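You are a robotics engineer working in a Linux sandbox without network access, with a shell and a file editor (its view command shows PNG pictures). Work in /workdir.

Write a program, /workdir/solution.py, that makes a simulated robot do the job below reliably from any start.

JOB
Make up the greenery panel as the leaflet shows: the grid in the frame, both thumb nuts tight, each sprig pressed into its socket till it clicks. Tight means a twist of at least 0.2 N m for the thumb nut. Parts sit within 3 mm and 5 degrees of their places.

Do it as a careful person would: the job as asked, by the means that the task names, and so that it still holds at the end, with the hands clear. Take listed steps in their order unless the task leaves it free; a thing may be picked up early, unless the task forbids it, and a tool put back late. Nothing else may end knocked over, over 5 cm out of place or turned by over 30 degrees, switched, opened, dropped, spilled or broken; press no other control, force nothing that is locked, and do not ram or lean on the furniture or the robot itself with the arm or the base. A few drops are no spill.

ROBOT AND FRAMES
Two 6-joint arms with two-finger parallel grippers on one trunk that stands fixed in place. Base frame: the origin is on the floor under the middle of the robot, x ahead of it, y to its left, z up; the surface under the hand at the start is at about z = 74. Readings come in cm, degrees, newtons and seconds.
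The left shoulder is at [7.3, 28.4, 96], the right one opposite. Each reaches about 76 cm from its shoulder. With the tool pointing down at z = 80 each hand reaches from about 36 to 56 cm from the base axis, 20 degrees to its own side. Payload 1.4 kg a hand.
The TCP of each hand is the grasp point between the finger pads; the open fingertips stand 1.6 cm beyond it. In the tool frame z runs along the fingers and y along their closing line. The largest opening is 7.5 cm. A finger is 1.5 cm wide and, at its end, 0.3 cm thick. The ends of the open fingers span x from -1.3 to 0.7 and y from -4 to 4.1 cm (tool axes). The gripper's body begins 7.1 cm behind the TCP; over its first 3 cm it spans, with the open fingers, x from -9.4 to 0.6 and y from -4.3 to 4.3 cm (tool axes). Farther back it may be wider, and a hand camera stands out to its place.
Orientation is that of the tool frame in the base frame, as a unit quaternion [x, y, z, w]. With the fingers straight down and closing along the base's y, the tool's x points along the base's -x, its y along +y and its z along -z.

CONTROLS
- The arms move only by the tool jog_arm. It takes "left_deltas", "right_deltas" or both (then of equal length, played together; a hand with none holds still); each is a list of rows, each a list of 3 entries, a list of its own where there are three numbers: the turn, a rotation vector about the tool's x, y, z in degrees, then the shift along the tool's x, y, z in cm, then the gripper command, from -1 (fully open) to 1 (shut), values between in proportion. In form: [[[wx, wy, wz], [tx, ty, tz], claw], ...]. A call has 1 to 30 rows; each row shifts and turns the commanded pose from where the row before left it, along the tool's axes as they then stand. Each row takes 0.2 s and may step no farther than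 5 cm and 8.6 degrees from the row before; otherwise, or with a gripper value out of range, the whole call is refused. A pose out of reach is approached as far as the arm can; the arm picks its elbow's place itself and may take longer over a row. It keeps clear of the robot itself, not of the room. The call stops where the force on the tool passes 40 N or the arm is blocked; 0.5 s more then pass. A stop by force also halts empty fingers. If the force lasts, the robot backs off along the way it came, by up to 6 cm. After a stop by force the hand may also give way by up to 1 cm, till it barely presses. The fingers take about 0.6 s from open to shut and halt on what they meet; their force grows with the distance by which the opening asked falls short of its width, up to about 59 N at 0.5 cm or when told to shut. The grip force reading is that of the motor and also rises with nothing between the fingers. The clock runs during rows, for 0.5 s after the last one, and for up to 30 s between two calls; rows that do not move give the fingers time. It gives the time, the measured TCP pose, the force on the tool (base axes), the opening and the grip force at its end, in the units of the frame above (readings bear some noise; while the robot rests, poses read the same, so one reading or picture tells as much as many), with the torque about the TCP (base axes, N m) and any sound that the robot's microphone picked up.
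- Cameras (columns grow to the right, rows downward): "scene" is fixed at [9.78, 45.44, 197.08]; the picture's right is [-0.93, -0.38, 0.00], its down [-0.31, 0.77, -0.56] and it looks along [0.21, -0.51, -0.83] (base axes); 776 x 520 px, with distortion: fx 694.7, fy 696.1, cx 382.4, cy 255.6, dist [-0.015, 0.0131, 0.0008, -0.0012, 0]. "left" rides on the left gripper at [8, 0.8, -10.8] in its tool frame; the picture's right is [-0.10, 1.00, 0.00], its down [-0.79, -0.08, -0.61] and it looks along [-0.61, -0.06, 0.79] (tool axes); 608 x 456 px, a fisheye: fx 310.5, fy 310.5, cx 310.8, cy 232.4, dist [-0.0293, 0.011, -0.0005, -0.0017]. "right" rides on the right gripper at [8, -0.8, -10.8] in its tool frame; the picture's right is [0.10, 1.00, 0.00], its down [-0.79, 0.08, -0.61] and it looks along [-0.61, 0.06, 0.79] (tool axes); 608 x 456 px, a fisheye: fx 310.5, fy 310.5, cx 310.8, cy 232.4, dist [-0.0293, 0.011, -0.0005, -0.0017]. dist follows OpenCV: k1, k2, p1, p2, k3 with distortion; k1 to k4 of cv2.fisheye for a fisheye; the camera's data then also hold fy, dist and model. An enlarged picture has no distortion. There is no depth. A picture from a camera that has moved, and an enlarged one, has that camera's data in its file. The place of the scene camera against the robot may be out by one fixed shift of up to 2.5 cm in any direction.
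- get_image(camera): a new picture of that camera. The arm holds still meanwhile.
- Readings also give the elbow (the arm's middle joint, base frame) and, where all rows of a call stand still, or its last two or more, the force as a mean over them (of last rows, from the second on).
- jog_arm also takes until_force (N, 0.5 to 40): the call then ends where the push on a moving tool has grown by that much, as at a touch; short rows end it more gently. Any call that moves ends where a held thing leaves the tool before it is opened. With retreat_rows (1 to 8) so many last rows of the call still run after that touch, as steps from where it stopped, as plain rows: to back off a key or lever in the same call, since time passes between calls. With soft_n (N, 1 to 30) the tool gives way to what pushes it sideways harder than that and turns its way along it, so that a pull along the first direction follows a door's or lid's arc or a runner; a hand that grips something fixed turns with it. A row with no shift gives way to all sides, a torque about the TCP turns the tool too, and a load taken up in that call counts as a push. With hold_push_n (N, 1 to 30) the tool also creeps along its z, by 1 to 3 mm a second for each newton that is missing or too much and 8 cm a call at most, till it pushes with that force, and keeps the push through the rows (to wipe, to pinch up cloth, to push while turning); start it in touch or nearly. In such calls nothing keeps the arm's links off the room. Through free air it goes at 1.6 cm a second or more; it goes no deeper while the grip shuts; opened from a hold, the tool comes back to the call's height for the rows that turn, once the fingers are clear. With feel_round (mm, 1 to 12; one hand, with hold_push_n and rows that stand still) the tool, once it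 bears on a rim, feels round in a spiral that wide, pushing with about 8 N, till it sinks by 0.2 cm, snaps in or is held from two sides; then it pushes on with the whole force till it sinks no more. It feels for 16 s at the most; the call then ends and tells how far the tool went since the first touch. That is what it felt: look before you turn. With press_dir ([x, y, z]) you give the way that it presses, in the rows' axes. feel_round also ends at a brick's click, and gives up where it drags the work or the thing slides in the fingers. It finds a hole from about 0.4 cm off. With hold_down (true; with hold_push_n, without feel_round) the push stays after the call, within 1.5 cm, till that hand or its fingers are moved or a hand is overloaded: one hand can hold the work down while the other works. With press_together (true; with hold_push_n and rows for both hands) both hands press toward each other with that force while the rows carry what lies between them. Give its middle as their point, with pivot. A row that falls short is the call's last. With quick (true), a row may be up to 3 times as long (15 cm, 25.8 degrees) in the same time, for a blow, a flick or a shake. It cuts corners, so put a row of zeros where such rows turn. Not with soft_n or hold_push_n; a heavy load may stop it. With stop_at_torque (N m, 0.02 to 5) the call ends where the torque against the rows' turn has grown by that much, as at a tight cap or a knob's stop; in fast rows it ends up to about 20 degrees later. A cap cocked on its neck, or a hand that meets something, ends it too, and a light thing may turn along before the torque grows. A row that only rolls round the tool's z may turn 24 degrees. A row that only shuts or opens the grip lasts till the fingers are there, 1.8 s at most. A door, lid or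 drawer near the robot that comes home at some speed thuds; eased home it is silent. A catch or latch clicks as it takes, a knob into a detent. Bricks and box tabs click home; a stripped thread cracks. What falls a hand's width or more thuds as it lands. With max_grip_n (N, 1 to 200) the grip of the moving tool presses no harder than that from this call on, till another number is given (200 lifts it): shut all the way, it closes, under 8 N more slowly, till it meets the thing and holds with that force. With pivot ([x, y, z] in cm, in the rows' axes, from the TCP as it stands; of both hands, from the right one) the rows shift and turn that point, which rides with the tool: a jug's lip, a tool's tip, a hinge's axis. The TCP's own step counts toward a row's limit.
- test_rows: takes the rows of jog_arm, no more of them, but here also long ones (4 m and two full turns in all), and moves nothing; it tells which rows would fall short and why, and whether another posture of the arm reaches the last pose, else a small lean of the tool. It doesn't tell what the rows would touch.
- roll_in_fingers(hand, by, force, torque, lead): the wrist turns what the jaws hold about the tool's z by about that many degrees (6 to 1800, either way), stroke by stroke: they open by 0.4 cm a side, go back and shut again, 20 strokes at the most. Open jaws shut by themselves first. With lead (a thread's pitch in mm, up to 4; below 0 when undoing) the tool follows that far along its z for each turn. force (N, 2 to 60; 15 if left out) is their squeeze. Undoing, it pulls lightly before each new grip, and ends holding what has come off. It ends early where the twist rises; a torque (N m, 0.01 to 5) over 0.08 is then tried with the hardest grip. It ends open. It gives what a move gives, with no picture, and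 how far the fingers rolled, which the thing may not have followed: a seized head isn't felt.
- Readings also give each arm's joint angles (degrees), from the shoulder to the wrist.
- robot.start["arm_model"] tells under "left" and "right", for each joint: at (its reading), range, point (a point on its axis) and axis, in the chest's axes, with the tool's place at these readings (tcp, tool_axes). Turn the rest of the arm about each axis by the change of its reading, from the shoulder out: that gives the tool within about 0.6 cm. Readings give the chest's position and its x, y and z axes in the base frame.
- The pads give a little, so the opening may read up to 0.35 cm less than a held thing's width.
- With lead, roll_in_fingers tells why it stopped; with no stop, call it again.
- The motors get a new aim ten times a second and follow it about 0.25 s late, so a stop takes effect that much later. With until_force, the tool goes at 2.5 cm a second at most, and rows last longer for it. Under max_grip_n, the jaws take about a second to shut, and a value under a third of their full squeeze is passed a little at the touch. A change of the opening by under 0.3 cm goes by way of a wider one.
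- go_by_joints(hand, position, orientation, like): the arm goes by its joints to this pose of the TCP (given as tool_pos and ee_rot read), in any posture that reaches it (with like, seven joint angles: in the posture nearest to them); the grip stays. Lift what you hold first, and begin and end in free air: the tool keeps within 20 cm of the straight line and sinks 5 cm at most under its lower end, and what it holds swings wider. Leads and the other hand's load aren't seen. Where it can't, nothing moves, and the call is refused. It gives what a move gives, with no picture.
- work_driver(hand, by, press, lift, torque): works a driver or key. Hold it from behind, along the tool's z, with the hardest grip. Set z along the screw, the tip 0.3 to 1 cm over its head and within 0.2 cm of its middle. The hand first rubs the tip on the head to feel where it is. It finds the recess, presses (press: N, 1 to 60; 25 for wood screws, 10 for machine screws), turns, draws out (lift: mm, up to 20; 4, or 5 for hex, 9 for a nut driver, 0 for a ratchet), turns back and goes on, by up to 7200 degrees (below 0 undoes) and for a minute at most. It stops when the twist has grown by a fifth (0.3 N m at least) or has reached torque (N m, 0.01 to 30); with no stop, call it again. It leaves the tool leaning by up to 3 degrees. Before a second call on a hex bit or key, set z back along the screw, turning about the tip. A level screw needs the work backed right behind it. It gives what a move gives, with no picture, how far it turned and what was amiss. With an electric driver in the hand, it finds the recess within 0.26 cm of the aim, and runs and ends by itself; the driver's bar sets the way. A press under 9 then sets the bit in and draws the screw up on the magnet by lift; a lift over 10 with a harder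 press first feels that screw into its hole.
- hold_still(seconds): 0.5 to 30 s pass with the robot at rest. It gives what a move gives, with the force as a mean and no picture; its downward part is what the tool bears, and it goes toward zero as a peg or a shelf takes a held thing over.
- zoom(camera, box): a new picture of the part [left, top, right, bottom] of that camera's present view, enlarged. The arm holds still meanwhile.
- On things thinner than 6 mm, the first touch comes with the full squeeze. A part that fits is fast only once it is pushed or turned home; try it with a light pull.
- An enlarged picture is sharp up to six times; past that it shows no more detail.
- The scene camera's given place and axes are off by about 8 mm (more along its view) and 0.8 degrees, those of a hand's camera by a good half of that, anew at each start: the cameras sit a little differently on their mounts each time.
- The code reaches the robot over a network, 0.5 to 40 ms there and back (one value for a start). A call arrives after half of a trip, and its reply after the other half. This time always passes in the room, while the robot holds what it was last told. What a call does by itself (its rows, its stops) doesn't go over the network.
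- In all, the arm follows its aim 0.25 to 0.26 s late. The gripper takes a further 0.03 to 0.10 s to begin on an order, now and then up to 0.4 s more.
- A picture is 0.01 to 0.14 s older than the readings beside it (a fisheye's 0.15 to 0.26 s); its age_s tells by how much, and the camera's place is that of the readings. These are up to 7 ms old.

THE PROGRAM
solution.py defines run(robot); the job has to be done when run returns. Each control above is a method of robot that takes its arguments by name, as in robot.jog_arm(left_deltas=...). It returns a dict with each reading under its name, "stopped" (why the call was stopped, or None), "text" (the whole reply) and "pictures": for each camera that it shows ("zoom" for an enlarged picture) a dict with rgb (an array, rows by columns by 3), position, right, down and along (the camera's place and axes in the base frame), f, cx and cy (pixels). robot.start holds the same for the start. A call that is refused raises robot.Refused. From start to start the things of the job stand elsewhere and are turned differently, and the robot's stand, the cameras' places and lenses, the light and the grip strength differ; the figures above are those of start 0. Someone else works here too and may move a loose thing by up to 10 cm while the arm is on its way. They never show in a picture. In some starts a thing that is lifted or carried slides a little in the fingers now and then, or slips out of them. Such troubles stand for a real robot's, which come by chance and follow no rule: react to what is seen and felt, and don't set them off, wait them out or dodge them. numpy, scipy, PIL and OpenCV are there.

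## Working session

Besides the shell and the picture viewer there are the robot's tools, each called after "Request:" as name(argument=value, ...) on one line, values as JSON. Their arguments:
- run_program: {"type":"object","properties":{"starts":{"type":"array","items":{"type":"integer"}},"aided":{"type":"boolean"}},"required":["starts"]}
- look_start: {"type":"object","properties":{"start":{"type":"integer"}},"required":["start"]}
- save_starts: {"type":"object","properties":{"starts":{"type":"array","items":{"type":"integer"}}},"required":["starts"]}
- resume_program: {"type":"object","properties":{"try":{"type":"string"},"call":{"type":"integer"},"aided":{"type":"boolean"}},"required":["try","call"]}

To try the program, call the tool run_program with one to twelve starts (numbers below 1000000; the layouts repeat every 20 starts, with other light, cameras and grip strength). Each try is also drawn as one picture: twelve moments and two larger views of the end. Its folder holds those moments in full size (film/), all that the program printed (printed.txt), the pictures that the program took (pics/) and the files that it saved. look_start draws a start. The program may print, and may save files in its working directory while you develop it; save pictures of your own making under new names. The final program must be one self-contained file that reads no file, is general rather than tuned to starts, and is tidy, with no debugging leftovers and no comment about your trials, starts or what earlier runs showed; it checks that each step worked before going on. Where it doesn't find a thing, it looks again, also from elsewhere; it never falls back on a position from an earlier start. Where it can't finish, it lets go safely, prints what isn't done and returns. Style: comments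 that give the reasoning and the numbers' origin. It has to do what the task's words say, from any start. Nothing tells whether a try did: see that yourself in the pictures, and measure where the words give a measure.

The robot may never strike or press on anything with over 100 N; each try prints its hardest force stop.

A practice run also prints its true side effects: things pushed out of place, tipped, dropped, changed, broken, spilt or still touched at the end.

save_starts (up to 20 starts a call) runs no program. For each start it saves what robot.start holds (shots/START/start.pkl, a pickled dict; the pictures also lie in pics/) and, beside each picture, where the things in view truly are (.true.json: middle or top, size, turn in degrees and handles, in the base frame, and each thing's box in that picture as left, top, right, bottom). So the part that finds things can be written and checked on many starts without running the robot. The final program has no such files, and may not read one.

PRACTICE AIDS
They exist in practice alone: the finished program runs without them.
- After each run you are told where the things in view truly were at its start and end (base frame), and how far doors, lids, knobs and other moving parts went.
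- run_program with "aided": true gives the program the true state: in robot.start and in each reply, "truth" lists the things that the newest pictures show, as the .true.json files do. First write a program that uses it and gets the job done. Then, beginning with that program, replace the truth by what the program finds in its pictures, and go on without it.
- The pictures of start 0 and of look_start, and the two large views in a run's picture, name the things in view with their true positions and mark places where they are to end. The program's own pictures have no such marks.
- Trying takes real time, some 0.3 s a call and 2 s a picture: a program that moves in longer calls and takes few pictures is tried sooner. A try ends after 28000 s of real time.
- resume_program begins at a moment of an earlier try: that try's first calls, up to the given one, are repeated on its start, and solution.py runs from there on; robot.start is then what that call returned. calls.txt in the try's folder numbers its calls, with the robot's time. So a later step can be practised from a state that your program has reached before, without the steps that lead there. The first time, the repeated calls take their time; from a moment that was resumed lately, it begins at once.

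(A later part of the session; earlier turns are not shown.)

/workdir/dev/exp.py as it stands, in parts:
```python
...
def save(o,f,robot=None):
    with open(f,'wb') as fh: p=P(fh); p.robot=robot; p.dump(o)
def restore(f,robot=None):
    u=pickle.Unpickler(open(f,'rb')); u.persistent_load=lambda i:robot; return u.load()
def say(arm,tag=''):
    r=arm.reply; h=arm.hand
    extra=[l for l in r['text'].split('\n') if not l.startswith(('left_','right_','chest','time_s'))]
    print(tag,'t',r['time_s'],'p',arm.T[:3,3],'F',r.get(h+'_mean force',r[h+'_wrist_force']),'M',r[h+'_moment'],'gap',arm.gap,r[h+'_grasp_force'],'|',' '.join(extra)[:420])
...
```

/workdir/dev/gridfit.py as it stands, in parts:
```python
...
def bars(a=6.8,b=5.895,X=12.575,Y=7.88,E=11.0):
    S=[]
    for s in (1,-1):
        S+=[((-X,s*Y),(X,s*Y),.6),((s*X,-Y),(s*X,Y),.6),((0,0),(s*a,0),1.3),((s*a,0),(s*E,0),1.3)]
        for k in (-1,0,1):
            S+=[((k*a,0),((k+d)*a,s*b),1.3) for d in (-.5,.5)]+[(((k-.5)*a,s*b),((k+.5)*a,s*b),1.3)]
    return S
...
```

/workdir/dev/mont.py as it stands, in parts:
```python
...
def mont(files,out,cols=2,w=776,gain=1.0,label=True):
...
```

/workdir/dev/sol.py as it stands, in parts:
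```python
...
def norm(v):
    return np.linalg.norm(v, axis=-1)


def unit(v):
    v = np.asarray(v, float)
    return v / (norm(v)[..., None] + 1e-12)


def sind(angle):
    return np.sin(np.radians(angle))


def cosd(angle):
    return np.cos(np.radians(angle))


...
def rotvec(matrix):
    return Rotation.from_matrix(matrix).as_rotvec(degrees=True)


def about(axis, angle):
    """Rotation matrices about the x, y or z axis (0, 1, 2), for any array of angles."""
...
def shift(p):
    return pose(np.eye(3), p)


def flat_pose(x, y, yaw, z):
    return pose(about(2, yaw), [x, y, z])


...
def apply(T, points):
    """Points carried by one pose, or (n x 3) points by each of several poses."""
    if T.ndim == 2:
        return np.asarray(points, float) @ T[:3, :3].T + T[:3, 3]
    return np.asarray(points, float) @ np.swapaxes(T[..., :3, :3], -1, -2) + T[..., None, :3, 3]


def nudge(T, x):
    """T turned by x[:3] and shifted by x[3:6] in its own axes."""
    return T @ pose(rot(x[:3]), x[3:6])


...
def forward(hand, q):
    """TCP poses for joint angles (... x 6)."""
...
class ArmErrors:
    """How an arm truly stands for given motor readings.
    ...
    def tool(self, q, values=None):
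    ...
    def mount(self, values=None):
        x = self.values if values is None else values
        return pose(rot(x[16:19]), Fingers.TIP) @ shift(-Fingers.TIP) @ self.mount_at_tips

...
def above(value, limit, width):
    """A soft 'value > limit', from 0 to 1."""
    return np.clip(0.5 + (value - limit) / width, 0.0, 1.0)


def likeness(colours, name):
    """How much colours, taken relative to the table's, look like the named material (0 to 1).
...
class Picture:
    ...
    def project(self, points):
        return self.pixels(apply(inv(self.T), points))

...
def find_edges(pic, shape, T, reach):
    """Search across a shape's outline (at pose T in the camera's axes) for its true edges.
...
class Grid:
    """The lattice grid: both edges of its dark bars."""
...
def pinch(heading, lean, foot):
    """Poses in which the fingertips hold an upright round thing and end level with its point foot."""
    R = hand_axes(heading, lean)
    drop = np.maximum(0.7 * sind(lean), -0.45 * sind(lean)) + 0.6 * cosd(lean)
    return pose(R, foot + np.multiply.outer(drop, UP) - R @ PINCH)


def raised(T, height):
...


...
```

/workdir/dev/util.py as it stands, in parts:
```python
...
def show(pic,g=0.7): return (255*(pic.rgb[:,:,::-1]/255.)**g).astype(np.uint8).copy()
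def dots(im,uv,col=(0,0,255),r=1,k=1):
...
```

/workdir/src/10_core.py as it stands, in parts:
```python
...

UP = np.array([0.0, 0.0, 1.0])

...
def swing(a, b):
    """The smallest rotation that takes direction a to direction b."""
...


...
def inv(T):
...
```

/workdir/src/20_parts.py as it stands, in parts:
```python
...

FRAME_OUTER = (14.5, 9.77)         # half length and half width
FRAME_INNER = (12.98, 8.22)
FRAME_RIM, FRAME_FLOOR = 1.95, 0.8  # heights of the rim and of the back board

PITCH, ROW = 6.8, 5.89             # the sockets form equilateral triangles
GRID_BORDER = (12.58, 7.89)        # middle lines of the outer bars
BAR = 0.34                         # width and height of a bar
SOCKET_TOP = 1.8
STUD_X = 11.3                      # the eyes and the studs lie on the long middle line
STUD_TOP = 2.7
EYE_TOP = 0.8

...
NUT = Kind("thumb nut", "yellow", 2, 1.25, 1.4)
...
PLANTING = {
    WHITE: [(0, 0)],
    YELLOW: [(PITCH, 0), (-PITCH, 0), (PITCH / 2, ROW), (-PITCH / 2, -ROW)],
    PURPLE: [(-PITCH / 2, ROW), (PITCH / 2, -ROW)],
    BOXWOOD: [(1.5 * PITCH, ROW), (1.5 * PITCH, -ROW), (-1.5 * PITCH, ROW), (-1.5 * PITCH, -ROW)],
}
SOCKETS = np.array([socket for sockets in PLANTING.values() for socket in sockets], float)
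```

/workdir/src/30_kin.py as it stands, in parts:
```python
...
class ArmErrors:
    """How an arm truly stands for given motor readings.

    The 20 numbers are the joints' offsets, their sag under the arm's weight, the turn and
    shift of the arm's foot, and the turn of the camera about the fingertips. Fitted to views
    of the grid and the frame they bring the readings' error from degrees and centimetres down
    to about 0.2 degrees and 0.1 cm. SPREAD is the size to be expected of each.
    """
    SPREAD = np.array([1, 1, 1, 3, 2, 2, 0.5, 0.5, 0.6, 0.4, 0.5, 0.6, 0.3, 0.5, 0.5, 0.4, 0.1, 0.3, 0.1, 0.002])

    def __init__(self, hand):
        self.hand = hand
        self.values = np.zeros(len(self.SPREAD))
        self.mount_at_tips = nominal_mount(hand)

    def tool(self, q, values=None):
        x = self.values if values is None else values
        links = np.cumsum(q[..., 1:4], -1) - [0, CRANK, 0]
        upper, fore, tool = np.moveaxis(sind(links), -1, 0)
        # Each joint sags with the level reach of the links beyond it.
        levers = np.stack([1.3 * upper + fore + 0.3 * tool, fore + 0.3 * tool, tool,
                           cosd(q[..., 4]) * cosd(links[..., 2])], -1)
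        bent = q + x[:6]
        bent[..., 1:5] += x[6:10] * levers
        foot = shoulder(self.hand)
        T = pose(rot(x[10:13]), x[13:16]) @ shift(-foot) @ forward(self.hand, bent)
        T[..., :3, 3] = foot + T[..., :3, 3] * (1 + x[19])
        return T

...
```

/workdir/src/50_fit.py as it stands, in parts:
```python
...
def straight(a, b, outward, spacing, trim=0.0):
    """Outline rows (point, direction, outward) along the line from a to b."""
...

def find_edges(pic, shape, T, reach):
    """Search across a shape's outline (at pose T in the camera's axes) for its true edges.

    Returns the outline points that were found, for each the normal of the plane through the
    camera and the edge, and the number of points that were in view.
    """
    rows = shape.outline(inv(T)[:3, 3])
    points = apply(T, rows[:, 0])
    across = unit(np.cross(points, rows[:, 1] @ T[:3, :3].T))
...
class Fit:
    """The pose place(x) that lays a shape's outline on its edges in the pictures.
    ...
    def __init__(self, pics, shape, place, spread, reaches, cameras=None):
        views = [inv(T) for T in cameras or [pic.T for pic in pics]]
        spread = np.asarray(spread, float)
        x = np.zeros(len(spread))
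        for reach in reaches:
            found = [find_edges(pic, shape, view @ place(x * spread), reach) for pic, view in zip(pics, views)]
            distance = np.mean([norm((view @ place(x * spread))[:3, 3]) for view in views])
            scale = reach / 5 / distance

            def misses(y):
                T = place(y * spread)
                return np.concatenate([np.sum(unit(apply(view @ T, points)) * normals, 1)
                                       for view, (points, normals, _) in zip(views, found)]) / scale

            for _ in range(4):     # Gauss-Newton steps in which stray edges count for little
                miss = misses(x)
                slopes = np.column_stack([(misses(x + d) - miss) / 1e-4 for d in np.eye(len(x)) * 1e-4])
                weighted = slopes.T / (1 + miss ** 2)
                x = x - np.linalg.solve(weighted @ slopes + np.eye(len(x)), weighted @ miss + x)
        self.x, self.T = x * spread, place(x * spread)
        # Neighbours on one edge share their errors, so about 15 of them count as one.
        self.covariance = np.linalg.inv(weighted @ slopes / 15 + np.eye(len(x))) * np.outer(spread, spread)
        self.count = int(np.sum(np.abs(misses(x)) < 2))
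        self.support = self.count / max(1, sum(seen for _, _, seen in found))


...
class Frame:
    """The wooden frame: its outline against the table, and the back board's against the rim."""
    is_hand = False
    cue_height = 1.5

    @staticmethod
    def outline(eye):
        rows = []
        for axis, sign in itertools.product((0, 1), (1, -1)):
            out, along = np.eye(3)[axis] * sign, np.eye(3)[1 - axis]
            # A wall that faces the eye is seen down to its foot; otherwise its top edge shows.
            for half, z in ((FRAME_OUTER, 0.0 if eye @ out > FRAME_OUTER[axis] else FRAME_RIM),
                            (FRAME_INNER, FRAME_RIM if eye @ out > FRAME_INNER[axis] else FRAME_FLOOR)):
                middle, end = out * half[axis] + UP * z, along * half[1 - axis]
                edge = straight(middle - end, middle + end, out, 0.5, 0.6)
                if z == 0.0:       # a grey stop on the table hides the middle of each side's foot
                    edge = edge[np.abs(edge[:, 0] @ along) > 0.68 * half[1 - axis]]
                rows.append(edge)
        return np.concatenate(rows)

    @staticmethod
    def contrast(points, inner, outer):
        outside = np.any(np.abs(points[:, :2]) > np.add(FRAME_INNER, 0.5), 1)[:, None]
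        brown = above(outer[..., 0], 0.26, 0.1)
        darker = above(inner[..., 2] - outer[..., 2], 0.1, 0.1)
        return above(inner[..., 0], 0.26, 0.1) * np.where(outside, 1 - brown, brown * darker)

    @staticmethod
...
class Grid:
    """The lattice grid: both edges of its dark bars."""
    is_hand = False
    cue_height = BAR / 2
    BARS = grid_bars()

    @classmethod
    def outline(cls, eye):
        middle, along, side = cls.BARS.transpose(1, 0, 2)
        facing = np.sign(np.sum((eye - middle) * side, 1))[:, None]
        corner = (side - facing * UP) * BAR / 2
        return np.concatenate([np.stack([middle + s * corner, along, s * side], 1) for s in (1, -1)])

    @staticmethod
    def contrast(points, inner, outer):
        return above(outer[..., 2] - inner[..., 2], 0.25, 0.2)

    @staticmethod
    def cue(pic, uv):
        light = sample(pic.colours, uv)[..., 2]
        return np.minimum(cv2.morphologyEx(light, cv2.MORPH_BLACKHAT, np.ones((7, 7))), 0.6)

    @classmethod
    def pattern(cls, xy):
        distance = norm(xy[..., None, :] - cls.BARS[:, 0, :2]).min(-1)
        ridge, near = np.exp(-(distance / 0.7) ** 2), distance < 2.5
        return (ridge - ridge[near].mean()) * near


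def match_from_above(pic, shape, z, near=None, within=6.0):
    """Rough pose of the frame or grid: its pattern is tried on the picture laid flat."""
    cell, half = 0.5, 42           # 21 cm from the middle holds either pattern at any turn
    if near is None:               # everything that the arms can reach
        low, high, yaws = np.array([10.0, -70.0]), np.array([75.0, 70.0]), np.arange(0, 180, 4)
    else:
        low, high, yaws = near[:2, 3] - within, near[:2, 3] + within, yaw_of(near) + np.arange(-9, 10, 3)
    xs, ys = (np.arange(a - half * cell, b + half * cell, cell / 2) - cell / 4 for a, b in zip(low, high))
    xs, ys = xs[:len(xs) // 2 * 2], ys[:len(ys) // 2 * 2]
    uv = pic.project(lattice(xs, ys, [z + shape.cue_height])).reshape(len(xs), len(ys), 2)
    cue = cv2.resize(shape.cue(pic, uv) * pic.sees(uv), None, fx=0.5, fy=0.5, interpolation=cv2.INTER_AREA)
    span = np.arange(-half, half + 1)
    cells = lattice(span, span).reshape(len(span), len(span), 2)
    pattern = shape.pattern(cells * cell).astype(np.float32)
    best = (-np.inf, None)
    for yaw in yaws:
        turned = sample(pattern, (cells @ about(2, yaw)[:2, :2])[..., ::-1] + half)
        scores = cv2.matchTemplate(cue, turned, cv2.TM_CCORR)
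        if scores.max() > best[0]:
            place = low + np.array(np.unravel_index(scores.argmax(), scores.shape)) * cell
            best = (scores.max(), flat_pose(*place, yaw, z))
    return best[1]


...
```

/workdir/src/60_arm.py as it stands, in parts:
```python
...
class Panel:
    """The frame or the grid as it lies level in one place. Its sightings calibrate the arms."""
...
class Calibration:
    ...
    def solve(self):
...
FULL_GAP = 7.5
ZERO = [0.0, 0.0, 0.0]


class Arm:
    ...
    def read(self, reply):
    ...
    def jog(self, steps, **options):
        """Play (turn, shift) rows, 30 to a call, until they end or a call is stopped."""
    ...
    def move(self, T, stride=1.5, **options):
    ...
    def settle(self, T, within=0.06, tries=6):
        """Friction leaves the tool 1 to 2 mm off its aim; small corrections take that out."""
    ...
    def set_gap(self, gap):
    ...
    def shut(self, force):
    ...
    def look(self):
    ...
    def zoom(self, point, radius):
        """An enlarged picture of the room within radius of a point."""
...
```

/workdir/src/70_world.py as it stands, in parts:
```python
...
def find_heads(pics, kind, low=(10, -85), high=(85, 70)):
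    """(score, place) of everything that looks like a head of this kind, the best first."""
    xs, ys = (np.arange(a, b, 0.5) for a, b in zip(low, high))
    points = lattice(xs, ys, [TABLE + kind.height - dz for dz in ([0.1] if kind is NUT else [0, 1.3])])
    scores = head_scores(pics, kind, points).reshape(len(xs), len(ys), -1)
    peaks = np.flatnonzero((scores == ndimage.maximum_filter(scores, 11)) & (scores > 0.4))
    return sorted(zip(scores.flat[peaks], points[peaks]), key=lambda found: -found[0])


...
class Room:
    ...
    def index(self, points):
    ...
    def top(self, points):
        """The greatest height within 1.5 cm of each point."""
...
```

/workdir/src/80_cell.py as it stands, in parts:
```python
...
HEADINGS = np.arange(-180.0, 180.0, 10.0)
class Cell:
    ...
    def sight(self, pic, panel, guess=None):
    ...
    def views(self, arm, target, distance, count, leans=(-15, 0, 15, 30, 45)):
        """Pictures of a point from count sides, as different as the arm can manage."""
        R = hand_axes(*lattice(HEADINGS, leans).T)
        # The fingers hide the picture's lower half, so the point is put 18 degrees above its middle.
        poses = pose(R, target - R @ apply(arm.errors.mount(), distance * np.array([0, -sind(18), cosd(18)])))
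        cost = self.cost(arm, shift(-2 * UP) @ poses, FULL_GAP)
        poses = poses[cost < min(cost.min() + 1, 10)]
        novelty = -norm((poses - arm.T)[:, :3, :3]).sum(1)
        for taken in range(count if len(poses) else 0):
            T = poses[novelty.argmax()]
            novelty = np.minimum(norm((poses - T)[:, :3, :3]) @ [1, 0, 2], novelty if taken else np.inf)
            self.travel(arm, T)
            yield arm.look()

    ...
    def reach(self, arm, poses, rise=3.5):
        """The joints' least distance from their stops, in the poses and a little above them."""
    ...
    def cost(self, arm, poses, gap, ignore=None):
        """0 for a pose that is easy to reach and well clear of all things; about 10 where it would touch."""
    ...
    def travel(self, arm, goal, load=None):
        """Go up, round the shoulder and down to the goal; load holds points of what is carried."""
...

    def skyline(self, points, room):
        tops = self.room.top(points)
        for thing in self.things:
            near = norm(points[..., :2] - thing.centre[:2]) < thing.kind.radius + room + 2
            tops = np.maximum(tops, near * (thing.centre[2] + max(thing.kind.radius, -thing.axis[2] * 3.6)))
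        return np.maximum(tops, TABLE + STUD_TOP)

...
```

View /workdir/view/a.png

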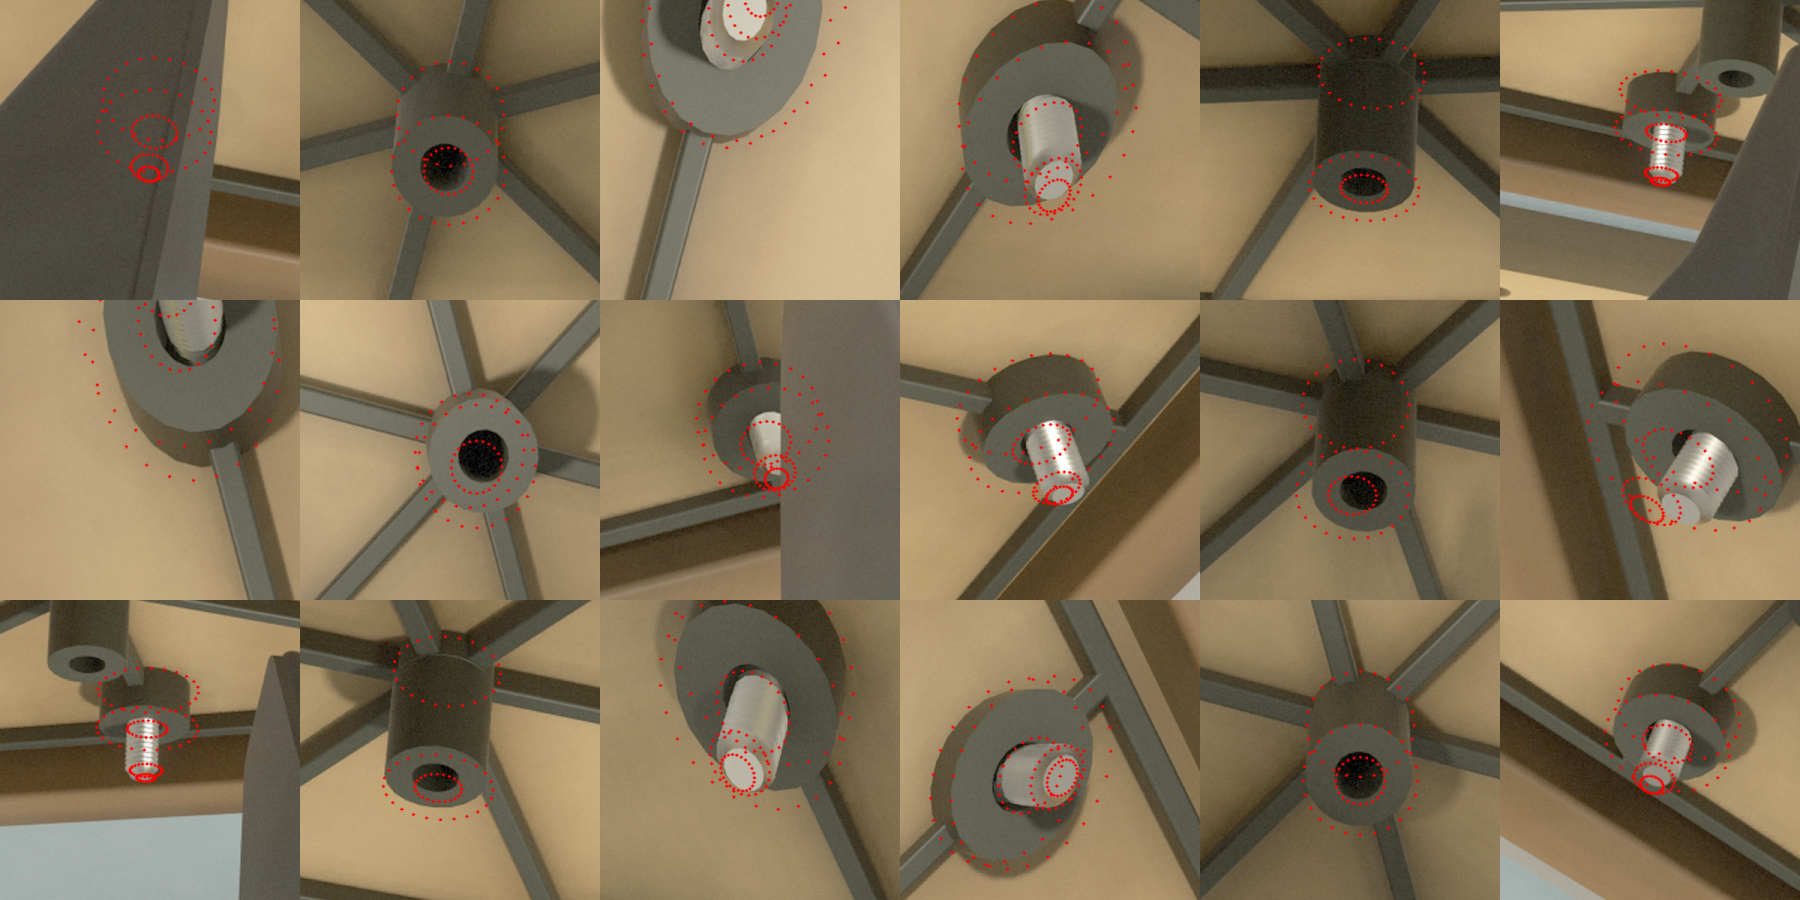

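```bash
cd /workdir/dev; cat > t4.py <<'E'
from exp import *
J,D,G=restore('/workdir/runs/009_start1/d2.pkl'); arm=J.arms[1]
class G2:
    is_hand=False
    def __init__(s,d): s.d=d
    def outline(s,eye,d=None):
        w,h,bx,by,row,sr,sh,er,eh,ex=s.d if d is None else d
        middle,along,side=Grid.BARS.copy().transpose(1,0,2)
        middle[:,2]=h/2
        kx=np.isclose(abs(middle[:,0]),GRID_BORDER[0]); ky=np.isclose(abs(middle[:,1]),GRID_BORDER[1])
        middle[kx,0]*=bx/GRID_BORDER[0]; middle[ky,1]*=by/GRID_BORDER[1]; middle[~kx&~ky,1]*=row/ROW
        facing=np.sign(np.sum((eye-Grid.BARS[:,0])*side,1))[:,None]; corner=side*w/2-facing*UP*h/2
        rows=[np.stack([middle+k*corner,along,k*side],1) for k in (1,-1)]
        for c,r,hh in [((x,y*row/ROW),sr,sh) for x,y in SOCKETS]+[((ex,0),er,eh),((-ex,0),er,eh)]:
            c=np.r_[c,0]; a=unit((c-eye)*[1,1,0])
            for ang in range(-90,91,30):
                o=about(2,ang)@a; rows.append([[c+o*r+UP*hh,np.cross(UP,o),o]])
        return np.concatenate(rows)
    contrast=staticmethod(Grid.contrast)
d=np.array([.34,.34,12.58,7.89,5.89,.68,1.75,.9,.75,11.3])
V=[[e,inv(e[0].T)@G.T] for e in D['panel']]
for it in range(3):
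    E=[]
    for e,T in V:
        S=G2(d); eye=inv(T)[:3,3]; O=S.outline(eye)[:,0]; I=[];N=[]
        for p in e:
            P,n,_=find_edges(p,S,T,0.25 if it==0 else .12); I+=[norm(O-q).argmin() for q in P]; N.append(n)
        E.append((T,eye,I,np.concatenate(N)))
    f=lambda x:np.concatenate([(apply(nudge(T,x[10+6*k:16+6*k]),S.outline(eye,d+x[:10])[I,0])*N).sum(1) for k,(T,eye,I,N) in enumerate(E)])
    x=np.zeros(10+6*len(V)); r=f(x); A=np.column_stack([(f(x+e)-r)/1e-4 for e in np.eye(len(x))*1e-4])
    r=least_squares(lambda x:r+A@x,x,jac=lambda x:A.copy(),loss='cauchy',f_scale=.03); d=d+r.x[:10]
    for k,v in enumerate(V): v[1]=nudge(v[1],r.x[10+6*k:16+6*k])
    print(d.round(3).tolist(),np.median(abs(r.fun)))
q=np.array([e[0].q for e,T in V]); C=np.array([T for e,T in V]); sg=np.sign(np.diff(q,axis=0,prepend=q[:1]))
for use in (0,1):
    def f(y,raw=False):
        x=y[:20]*ArmErrors.SPREAD; off=inv(flat_pose(*(G.place+y[20:23]),74.9))@arm.errors.tool(q+sg*y[23:]*.2*use,x)@arm.errors.mount(x)@C
        m=np.hstack([rotvec(off[:,:3,:3]),off[:,:3,3]])
        return m if raw else np.r_[(m/[.15,.15,.15,.05,.05,.05]).ravel(),y[:20],y[23:]]
    r=least_squares(f,np.zeros(29)); print(f(r.x,True).std(0),r.x[23:]*.2,r.x[:20]*ArmErrors.SPREAD)
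save((J,V),'/workdir/runs/009_start1/d3.pkl')
E
python3 t4.py
```

```text
[0.319, 0.256, 12.6, 7.906, 5.897, 0.633, 1.732, 0.832, 0.783, 11.215] 0.01610244192691658
[0.317, 0.258, 12.603, 7.906, 5.898, 0.639, 1.733, 0.84, 0.766, 11.209] 0.01450945805752209
[0.317, 0.258, 12.602, 7.905, 5.897, 0.638, 1.735, 0.839, 0.772, 11.209] 0.014157099068951198
[0.15 0.23 0.19 0.1  0.07 0.04] [0. 0. 0. 0. 0. 0.] [-0.   -0.46  0.75 -2.88 -1.29 -2.96 -0.01 -0.31 -0.08  0.62 -0.25  0.13 -0.    0.    0.    0.02  0.19 -0.58 -0.02 -0.  ]
[0.15 0.22 0.1  0.09 0.07 0.04] [-0.14  0.01  0.   -0.03 -0.01  0.  ] [-0.    0.15  0.04 -2.72 -1.28 -2.92 -0.16 -0.17 -0.09  0.55 -0.25  0.14 -0.    0.   -0.    0.04  0.2  -0.59 -0.04 -0.  ]
```

```bash
cd /workdir/dev; cat > t5.py <<'E'
from exp import *
J,V=restore('/workdir/runs/009_start1/d3.pkl'); arm=J.arms[1]
q=np.array([e[0].q for e,T in V]); C=np.array([T for e,T in V]); sg=np.sign(np.diff(q,axis=0,prepend=q[:1]))
print(q.round(0))
links=np.cumsum(q[:,1:4],-1)-[0,CRANK,0]
R=forward('right',q)[:,:3,:3]; g5=cosd(q[:,4])*cosd(links[:,2]); g6=R[:,2,1]
for bl,mt,gr in ((0,0,0),(1,0,0),(0,1,0),(1,1,0),(1,0,1),(1,1,1)):
    def f(y,raw=False):
        x=y[:20]*ArmErrors.SPREAD; qq=q+sg*y[23:29]*.2*bl
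        qq[:,5]+=gr*y[32]*g6; qq[:,4]+=gr*y[33]*sind(q[:,5])*.3; qq[:,3]+=gr*y[34]*cosd(q[:,5])*.3
        off=inv(flat_pose(*(J.frame.place+y[20:23]),74.9))@arm.errors.tool(qq,x)@shift(y[29:32]*.3*mt)@arm.errors.mount(x)@C
        m=np.hstack([rotvec(off[:,:3,:3]),off[:,:3,3]])
        return m if raw else np.r_[(m/[.15,.15,.15,.05,.05,.05]).ravel(),y[:20],y[23:]]
    r=least_squares(f,np.zeros(35)); print(bl,mt,gr,f(r.x,True).std(0),r.x[23:29]*.2,r.x[29:32]*.3,r.x[32:],(r.x[:20]*ArmErrors.SPREAD)[16:19])
print(f(r.x,True))
E
python3 t5.py
```

```text
[[  14.    5.  109.   53.   94.   17.]
 [  25.   18.   95.   66.  106. -101.]
 [  -5.   29.   79.   76.   76.   88.]
 [ -17.   23.   94.   68.   61.  -93.]
 [  37.   27.   89.   70.  121.  101.]
 [  11.   27.   78.   77.   90.  -84.]
 [  16.   30.   93.   59.   91.  -81.]
 [  26.   35.   89.   62.  121.  101.]
 [  -6.   24.  108.   46.   77.  109.]
 [  11.   20.  108.   39.   91.    5.]
 [  -5.   21.  113.   40.   62.  -69.]
 [   6.   37.   81.   64.   91.   59.]]
0 0 0 [0.15 0.23 0.19 0.1  0.07 0.04] [0. 0. 0. 0. 0. 0.] [0. 0. 0.] [0. 0. 0.] [ 0.19 -0.58 -0.02]
1 0 0 [0.15 0.22 0.1  0.09 0.07 0.04] [-0.14  0.01  0.   -0.03 -0.01  0.  ] [0. 0. 0.] [0. 0. 0.] [ 0.2  -0.59 -0.04]
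0 1 0 [0.14 0.1  0.19 0.07 0.03 0.02] [ 0.  0. -0. -0. -0. -0.] [-0.18 -0.    0.08] [0. 0. 0.] [ 0.2  -0.42 -0.01]
1 1 0 [0.13 0.09 0.1  0.06 0.03 0.02] [-0.12  0.01  0.   -0.02  0.03  0.  ] [-0.18  0.01 -0.03] [0. 0. 0.] [ 0.21 -0.41 -0.01]
1 0 1 [0.13 0.1  0.12 0.06 0.03 0.02] [-0.11  0.02  0.02 -0.02  0.02 -0.  ] [ 0.  0. -0.] [-0.04  1.56 -1.58] [ 0.19  0.02 -0.03]
1 1 1 [0.13 0.09 0.11 0.06 0.03 0.02] [-0.12  0.01  0.01 -0.02  0.03  0.  ] [-0.14  0.01 -0.04] [-0.09  0.38 -0.58] [ 0.21 -0.3  -0.01]
[[ 0.05 -0.01  0.04 -0.    0.01 -0.01]
 [ 0.14  0.02  0.12  0.02 -0.03  0.04]
 [-0.29  0.13 -0.11  0.04 -0.02 -0.01]
 [ 0.07  0.14 -0.14 -0.05  0.06  0.  ]
 [-0.16  0.11 -0.05 -0.07  0.01 -0.05]
 [-0.01 -0.03 -0.03 -0.01 -0.    0.  ]
 [-0.1  -0.03  0.03  0.02 -0.01 -0.  ]
 [ 0.04  0.02  0.19  0.05  0.04  0.03]
 [-0.01 -0.04 -0.01  0.03 -0.02  0.  ]
 [ 0.06 -0.17  0.13  0.08 -0.    0.02]
 [ 0.01 -0.13  0.    0.02  0.   -0.01]
 [ 0.21 -0.03 -0.18 -0.13 -0.04 -0.02]]
```

```bash
cd /workdir/dev; cat > t5.py <<'E'
from exp import *
J,D=restore('/workdir/runs/009_start1/d.pkl'); arm=J.arms[1]
ims=[]
for t,V in D['things']:
    for p,z in V: ims.append(dots(show(z,.7),z.project(t.centre),r=3))
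mont(ims,'/workdir/view/a.png',9,215)
E
python3 t5.py
```

```text
(no output)
```

View /workdir/view/a.png

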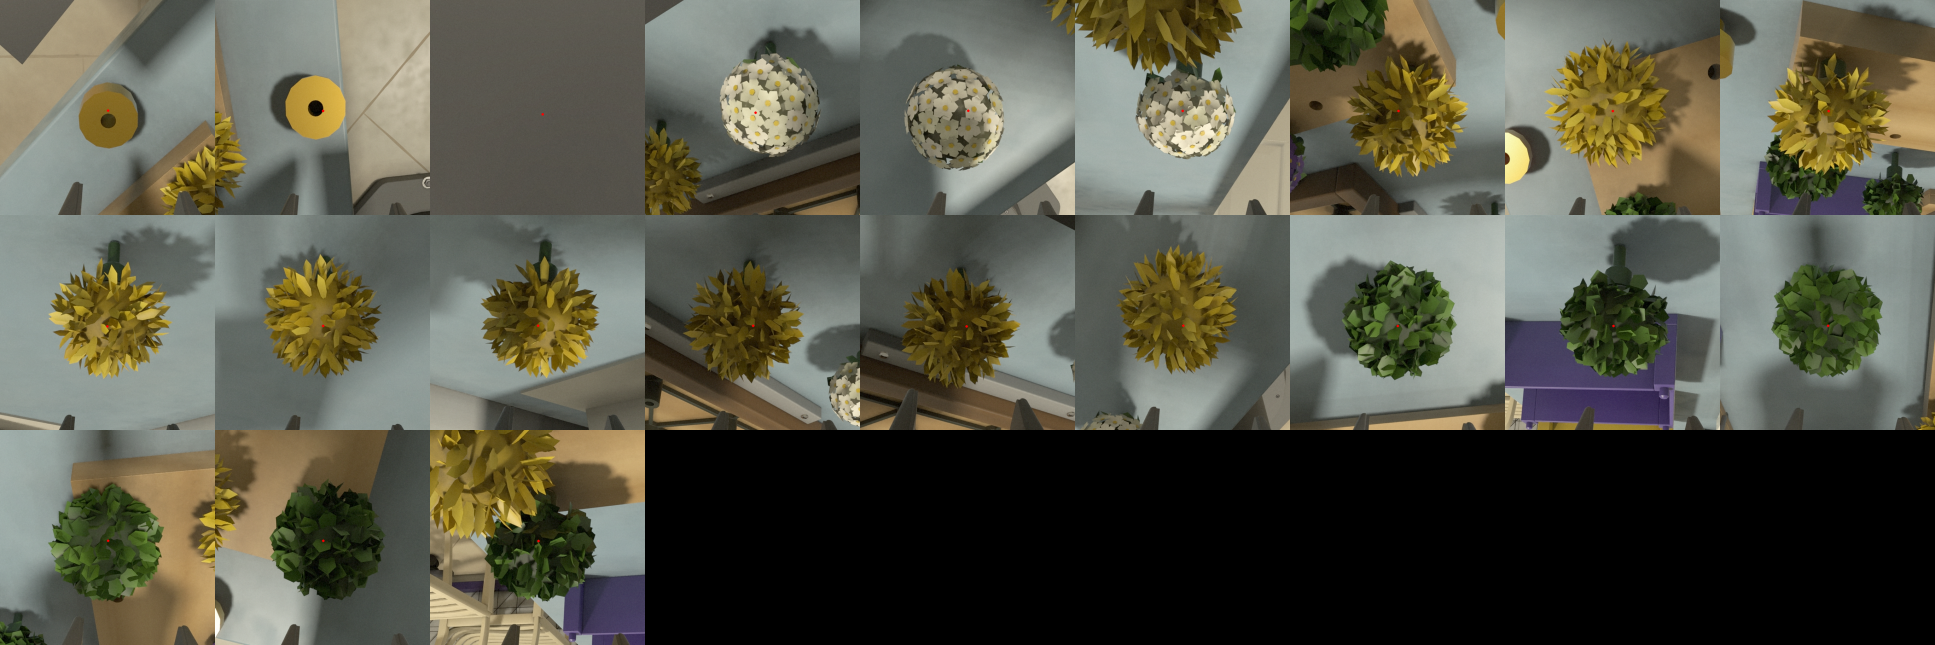

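```bash
cd /workdir; python3 - <<'E'
def sub(f,*pairs):
    s=open('/workdir/src/'+f).read()
    for a,b in zip(pairs[::2],pairs[1::2]):
        assert a in s,(f,a); s=s.replace(a,b)
    open('/workdir/src/'+f,'w').write(s)
import inspect
open('/workdir/dev/ed.py','w').write('''def sub(f,*pairs):
    s=open('/workdir/src/'+f).read()
    for a,b in zip(pairs[::2],pairs[1::2]):
        assert a in s,(f,a); s=s.replace(a,b)
    open('/workdir/src/'+f,'w').write(s)
def between(f,a,b,new):
    s=open('/workdir/src/'+f).read(); i=s.index(a); j=s.index(b,i) if b else len(s)
    open('/workdir/src/'+f,'w').write(s[:i]+new+s[j:])
''')
sub('20_parts.py','(14.5, 9.77)','(14.5, 9.78)','(12.98, 8.22)','(13.0, 8.26)','1.95, 0.8','2.08, 0.9','(12.58, 7.89)  ','(12.6, 7.9)    ','BAR = 0.34 ','BAR = 0.31 ','SOCKET_TOP = 1.8','SOCKET_RADIUS, SOCKET_TOP = 0.65, 1.77','11.3','11.22','EYE_TOP = 0.8','EYE_RADIUS, EYE_TOP = 0.85, 0.8')
sub('30_kin.py','''0.1, 0.3, 0.1, 0.002])''','''0.2, 0.3, 0.1, 0.002,
                       0.15, 0.1, 0.05])''','''@ forward(self.hand, bent)
''','''@ forward(self.hand, bent) @ shift(x[20:23])
''','''The 20 numbers are the joints' offsets, their sag under the arm's weight, the turn and
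    shift of the arm's foot, and the turn of the camera about the fingertips. Fitted to views
    of the grid and the frame they bring the readings' error from degrees and centimetres down
    to about 0.2 degrees and 0.1 cm. SPREAD is the size to be expected of each.''','''The numbers are the joints' offsets, their sag under the arm's weight, the turn and shift
    of the arm's foot, the turn of the camera about the fingertips, a scale, and a shift of the
    hand on the wrist. Fitted to views of the grid and the frame they bring the readings' error
    from degrees and centimetres down to about 0.2 degrees and 0.1 cm. SPREAD is the size to be
    expected of each.''')
sub('50_fit.py','''                weighted = slopes.T / (1 + miss ** 2)
''','''                weighted = slopes.T / (1 + miss ** 2) / 10     # about 10 neighbours share one error
''','''        # Neighbours on one edge share their errors, so about 15 of them count as one.
''','','weighted @ slopes / 15','weighted @ slopes',
'''def find_edges(''','''def arc(centre, radius, toward, span, count):
    """Outline rows on a level circle, within span degrees of the direction toward."""
    outward = about(2, np.linspace(-span, span, count)) @ unit(np.multiply(toward, [1, 1, 0]))
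    return np.stack([centre + radius * outward, np.cross(UP, outward), outward], 1)


def flanks(eye, foot, top, radius, spacing):
    """Outline rows on both sides of a cylinder."""
    side = unit(np.cross(np.subtract(top, foot), eye - foot))
    return np.concatenate([straight(foot + radius * s, top + radius * s, s, spacing) for s in (side, -side)])


def find_edges(''',
'''                rows.append(edge)
''','''                rows.append(edge)
        rows += [flanks(eye, (x, 0, FRAME_FLOOR + 0.1), (x, 0, STUD_TOP - 0.2), 0.28, 0.1) for x in (STUD_X, -STUD_X)]
''','''        brown = above(outer[..., 0], 0.26, 0.1)
        darker = above(inner[..., 2] - outer[..., 2], 0.1, 0.1)
        return above(inner[..., 0], 0.26, 0.1) * np.where(outside, 1 - brown, brown * darker)
''','''        stud = np.all(np.abs(points[:, :2]) < [STUD_X + 0.5, 0.5], 1)[:, None]
        brown_in, brown_out = (above(side[..., 0], 0.26, 0.1) for side in (inner, outer))
        lighter = inner[..., 2] - outer[..., 2]
        return np.select([stud, outside], [(1 - brown_in) * brown_out * above(lighter, -0.5, 0.2),
                                           brown_in * (1 - brown_out)], brown_in * brown_out * above(lighter, 0.1, 0.1))
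''','''its outline against the table, and the back board's against the rim."""''','''its outline, that of its back board within the rim, and the studs."""''',
'''        return np.concatenate([np.stack([middle + s * corner, along, s * side], 1) for s in (1, -1)])
''','''        rows = [np.stack([middle + s * corner, along, s * side], 1) for s in (1, -1)]
        tops = [((*xy, SOCKET_TOP), SOCKET_RADIUS) for xy in SOCKETS]
        tops += [((x, 0, EYE_TOP), EYE_RADIUS) for x in (STUD_X, -STUD_X)]
        return np.concatenate(rows + [arc(top, radius, top - eye, 90, 7) for top, radius in tops])
''','both edges of its dark bars.','both edges of its dark bars, and the far rims of its sockets and eyes.',
'''def match_from_above(''','''class Nut:
    """The outline of a thumb nut's head, about the head's middle."""
    is_hand = False

    @staticmethod
    def outline(eye):
        return np.concatenate([arc(0.6 * UP, 1.22, -eye, 90, 30), arc(-0.6 * UP, 1.22, eye, 90, 20),
                               flanks(eye, -0.5 * UP, 0.5 * UP, 1.22, 0.2)])

    @staticmethod
    def contrast(points, inner, outer):
        return above(outer[..., 1] - inner[..., 1], 0.25, 0.2) * above(inner[..., 0], 0.05, 0.1)


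class Head:
    """A sprig's head, taken for a ball."""
    is_hand = False

    def __init__(self, kind):
        self.kind = kind

    def outline(self, eye):
        rows = arc(ZERO, self.kind.radius, (1, 0, 0), 177, 60)
        return rows @ swing(UP, eye).T

    def contrast(self, points, inner, outer):
        return likeness(inner, self.kind.colour) * (1 - likeness(outer, self.kind.colour))


def match_from_above(''')
sub('60_arm.py','ZERO = [0.0, 0.0, 0.0]\n','')
sub('10_core.py','UP = np.array([0.0, 0.0, 1.0])','ZERO, UP = np.zeros(3), np.array([0.0, 0.0, 1.0])')
sub('70_world.py','kind is NUT','kind == NUT')
sub('80_cell.py','''        poses = poses[cost < min''','''        sight_lines = np.linspace(apply(poses, arm.errors.mount()[None, :3, 3])[:, 0], target, 20)[:-4]
        hidden = self.skyline(sight_lines, -1.5, target) > sight_lines[..., 2]
        cost += 5 * hidden.any(0)
        poses = poses[cost < min''','''    def skyline(self, points, room):
        tops = self.room.top(points)
        for thing in self.things:
''','''    def skyline(self, points, room, but=ZERO):
        """The height of whatever stands near each point, apart from a thing at the place but."""
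        tops = self.room.top(points)
        for thing in (thing for thing in self.things if norm(thing.centre - but) > 1):
''')
E
dev/build.sh
cat >> dev/exp.py <<'E'
def job1(robot):
    J=restore('/workdir/runs/007_start1/job.pkl',robot); J2,D=restore('/workdir/runs/009_start1/d.pkl')
    for a in J.arms: a.errors.values=np.r_[a.errors.values,0,0,0]
    arm=J.arms[1]; J.grid=Panel(Grid,J.frame.T,74.9)
    for e in D['panel']: e[0].arm=arm; J.sight(e[0],J.grid)
    J.calibration.solve()
    K={k.name:k for k in (NUT,*PLANTING)}
    for t in J.things: t.kind=K[t.kind.name]
    return J,arm
E
cat > solution.py <<'E'
import sys; sys.path.insert(0,'/workdir/dev')
from exp import *
def run(robot):
    J,arm=job1(robot)
    nut=min([t for t in J.things if t.kind==NUT],key=lambda t:t.centre[0])
    pics=list(J.views(arm,nut.centre,19,2,(-15,0,15)))
    f=Fit(pics,Nut,lambda x:shift(nut.centre+x),[1,1,.3],(.9,.5,.25,.15)); print('nut',f.count,f.support,f.T[:3,3]); nut.centre=f.T[:3,3]
    T=pinch(HEADINGS,0*HEADINGS,nut.centre-.75*UP); c=J.cost(arm,T,3.8,nut); T=T[c.argmin()]; print(c.min())
    arm.set_gap(3.8); J.travel(arm,raised(T,2.5)); arm.settle(raised(T,2.5),.12); arm.move(T,.5); arm.settle(T,.1); say(arm,'down')
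    arm.shut(25); say(arm,'shut'); H=inv(arm.T)@shift(nut.centre); J.things.remove(nut)
    stud=min((apply(J.grid.T,[x,0,STUD_TOP-FRAME_FLOOR]) for x in (STUD_X,-STUD_X)),key=lambda p:p[1])
    T=pinch(HEADINGS,0*HEADINGS,stud+.65*UP); T=T[J.reach(arm,T).argmax()]; T=pinch(0.,0.,stud+.65*UP)
    J.travel(arm,raised(T,.8))
    p=arm.look(); z=arm.zoom((arm.T@H)[:3,3],3)
    g=Fit([p],Grid,lambda x:nudge(J.grid.T,x),[.15,.15,.2,.15,.15,.06],(.4,.25,.15)); print('grid',g.count,g.x)
    f=Fit([z],Nut,lambda x:nudge(arm.T@H,x),[3,3,.01,.2,.2,.08],(.4,.25,.15)); H=inv(arm.T)@f.T; print('held',f.count,f.x,H[:3,3],H[:3,2])
    stud=apply(g.T@inv(J.grid.T),stud)
    T=shift(stud-apply(T@H,-1.4*UP))@T
    print(arm.settle(raised(T,.25),.08)); say(arm,'hover'); print(T[:3,3])
    arm.jog([(ZERO,ZERO)]*10,hold_push_n=4); say(arm,'push'); arm.zoom(stud,3)
    for k in range(3):
        arm.read(robot.roll_in_fingers(hand='right',by=1800,lead=1.0,torque=0.3)); say(arm,'roll'); arm.zoom(stud,3)
        if k==0: save(J,'job.pkl',robot)
E
```

```text
(no output)
```

Request:
resume_program(try="007_start1", call=103)

```text
start 1: the program ran to its end; ended at 162 s after 30 calls; force stops 0; side effects: green frame is still touched; picture: runs/010_start1/film.png
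truly, at the start (base frame, cm): lattice grid middle [36.9, 7.1, 74.9], turned -143.0 degrees; thumb nut middle [21.0, -45.9, 75.0], turned 174.0 degrees; thumb nut middle [57.3, -31.0, 75.0], turned -90.0 degrees; boxwood sprig middle [34.5, -58.0, 76.7], turned -152.0 degrees; purple flower sprig middle [36.0, -43.3, 76.8], turned -135.0 degrees; yellow grass sprig middle [26.7, -44.7, 77.1], turned -90.0 degrees; boxwood sprig middle [58.2, -58.5, 76.7], turned 65.0 degrees; yellow grass sprig middle [42.9, -51.3, 77.1], turned -90.0 degrees; white flower sprig middle [25.8, -20.1, 76.7], turned 79.0 degrees; yellow grass sprig middle [64.7, -45.8, 76.7], turned -45.0 degrees; boxwood sprig middle [26.7, -51.3, 77.1], turned -90.0 degrees; yellow grass sprig middle [27.1, -28.3, 76.7], turned -141.0 degrees; purple flower sprig middle [49.4, -59.2, 76.7], turned 111.0 degrees; boxwood sprig middle [55.8, -42.7, 76.7], turned 60.0 degrees; sprig holder middle [40.2, -48.0, 74.8], turned -90.0 degrees; wall frame middle [44.2, -23.0, 75.3], turned -90.0 degrees
truly, at the end (base frame, cm): lattice grid middle [44.2, -23.1, 75.8], turned -90.0 degrees; thumb nut middle [22.2, -40.6, 75.0], turned 171.0 degrees; boxwood sprig middle [34.5, -58.0, 76.7], turned -152.0 degrees; purple flower sprig middle [36.0, -43.3, 76.8], turned -135.0 degrees; yellow grass sprig middle [26.7, -44.7, 77.1], turned -90.0 degrees; boxwood sprig middle [58.2, -58.5, 76.7], turned 65.0 degrees; yellow grass sprig middle [42.9, -51.3, 77.1], turned -90.0 degrees; white flower sprig middle [25.8, -20.1, 76.7], turned 79.0 degrees; yellow grass sprig middle [64.7, -45.8, 76.7], turned -45.0 degrees; boxwood sprig middle [26.7, -51.3, 77.1], turned -90.0 degrees; yellow grass sprig middle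 [27.1, -28.3, 76.7], turned -141.0 degrees; purple flower sprig middle [49.4, -59.2, 76.7], turned 111.0 degrees; boxwood sprig middle [55.8, -42.7, 76.7], turned 60.0 degrees; wall frame middle [44.2, -23.0, 75.3], turned -90.0 degrees; sprig holder middle [40.2, -48.0, 74.8], turned -90.0 degrees; brown box right lid wing middle [27.5, 39.9, 74.1], turned to 0.0 degrees (shut 90.0, open 0.0)
truly, parts that move: brown box right lid wing turns from 90 (shut) to 0 (open) degrees: 0 at the start, 0 to 0 on the way, 0 at the end
nut 91 0.7583333333333333 [ 22.05 -45.58  75.61]
0.0
down t 138.6 p [ 22.02 -45.54  76.52] F [-1.2, 1.9, 0.7] M [-0.02, -0.02, -0.01] gap 3.8 0.0 | right joints allow a turn about the tool's z of: [10.0, -210.0]
shut t 141.3 p [ 22.03 -45.6   76.45] F [-0.19, 0.25, 0.34] M [-0.02, -0.01, -0.03] gap 0.0 17.3 | right joints allow a turn about the tool's z of: [20.0, -210.0]
grid 306 [ 0.11  0.01  0.03  0.01  0.01 -0.04]
held 0 [ 0.02  0.01  0.    0.02 -0.03  0.  ] [0.03 0.04 0.84] [ 0.  0. -1.]
False
hover t 152.9 p [ 45.05 -33.49  79.16] F [1.6, 0.3, 1.4] M [-0.01, 0.0, 0.0] gap 0.0 17.4 | right joints allow a turn about the tool's z of: [120.0, -120.0]
[ 45.07 -33.43  78.9 ]
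push t 155.4 p [ 44.94 -33.47  78.08] F [-1.1, 0.27, 2.65] M [-0.01, -0.06, -0.01] gap 0.0 18.4 | right joints allow a turn about the tool's z of: [120.0, -120.0]
roll t 157.5 p [ 44.94 -33.5   78.11] F [0.71, 0.06, 3.82] M [-0.04, -0.03, 0.01] gap 0.0 17.0 | fingers rolled: 0.0 strokes: 0 stopped: the jaws are shut, and hold nothing
roll t 159.5 p [ 44.94 -33.52  78.13] F [0.65, 0.28, 2.77] M [-0.04, -0.02, 0.03] gap 0.0 16.8 | fingers rolled: 0.0 strokes: 0 stopped: the jaws are shut, and hold nothing
roll t 161.5 p [ 44.94 -33.52  78.13] F [0.56, 0.37, 2.41] M [-0.01, 0.0, 0.01] gap 0.0 17.1 | fingers rolled: 0.0 strokes: 0 stopped: the jaws are shut, and hold nothing
```

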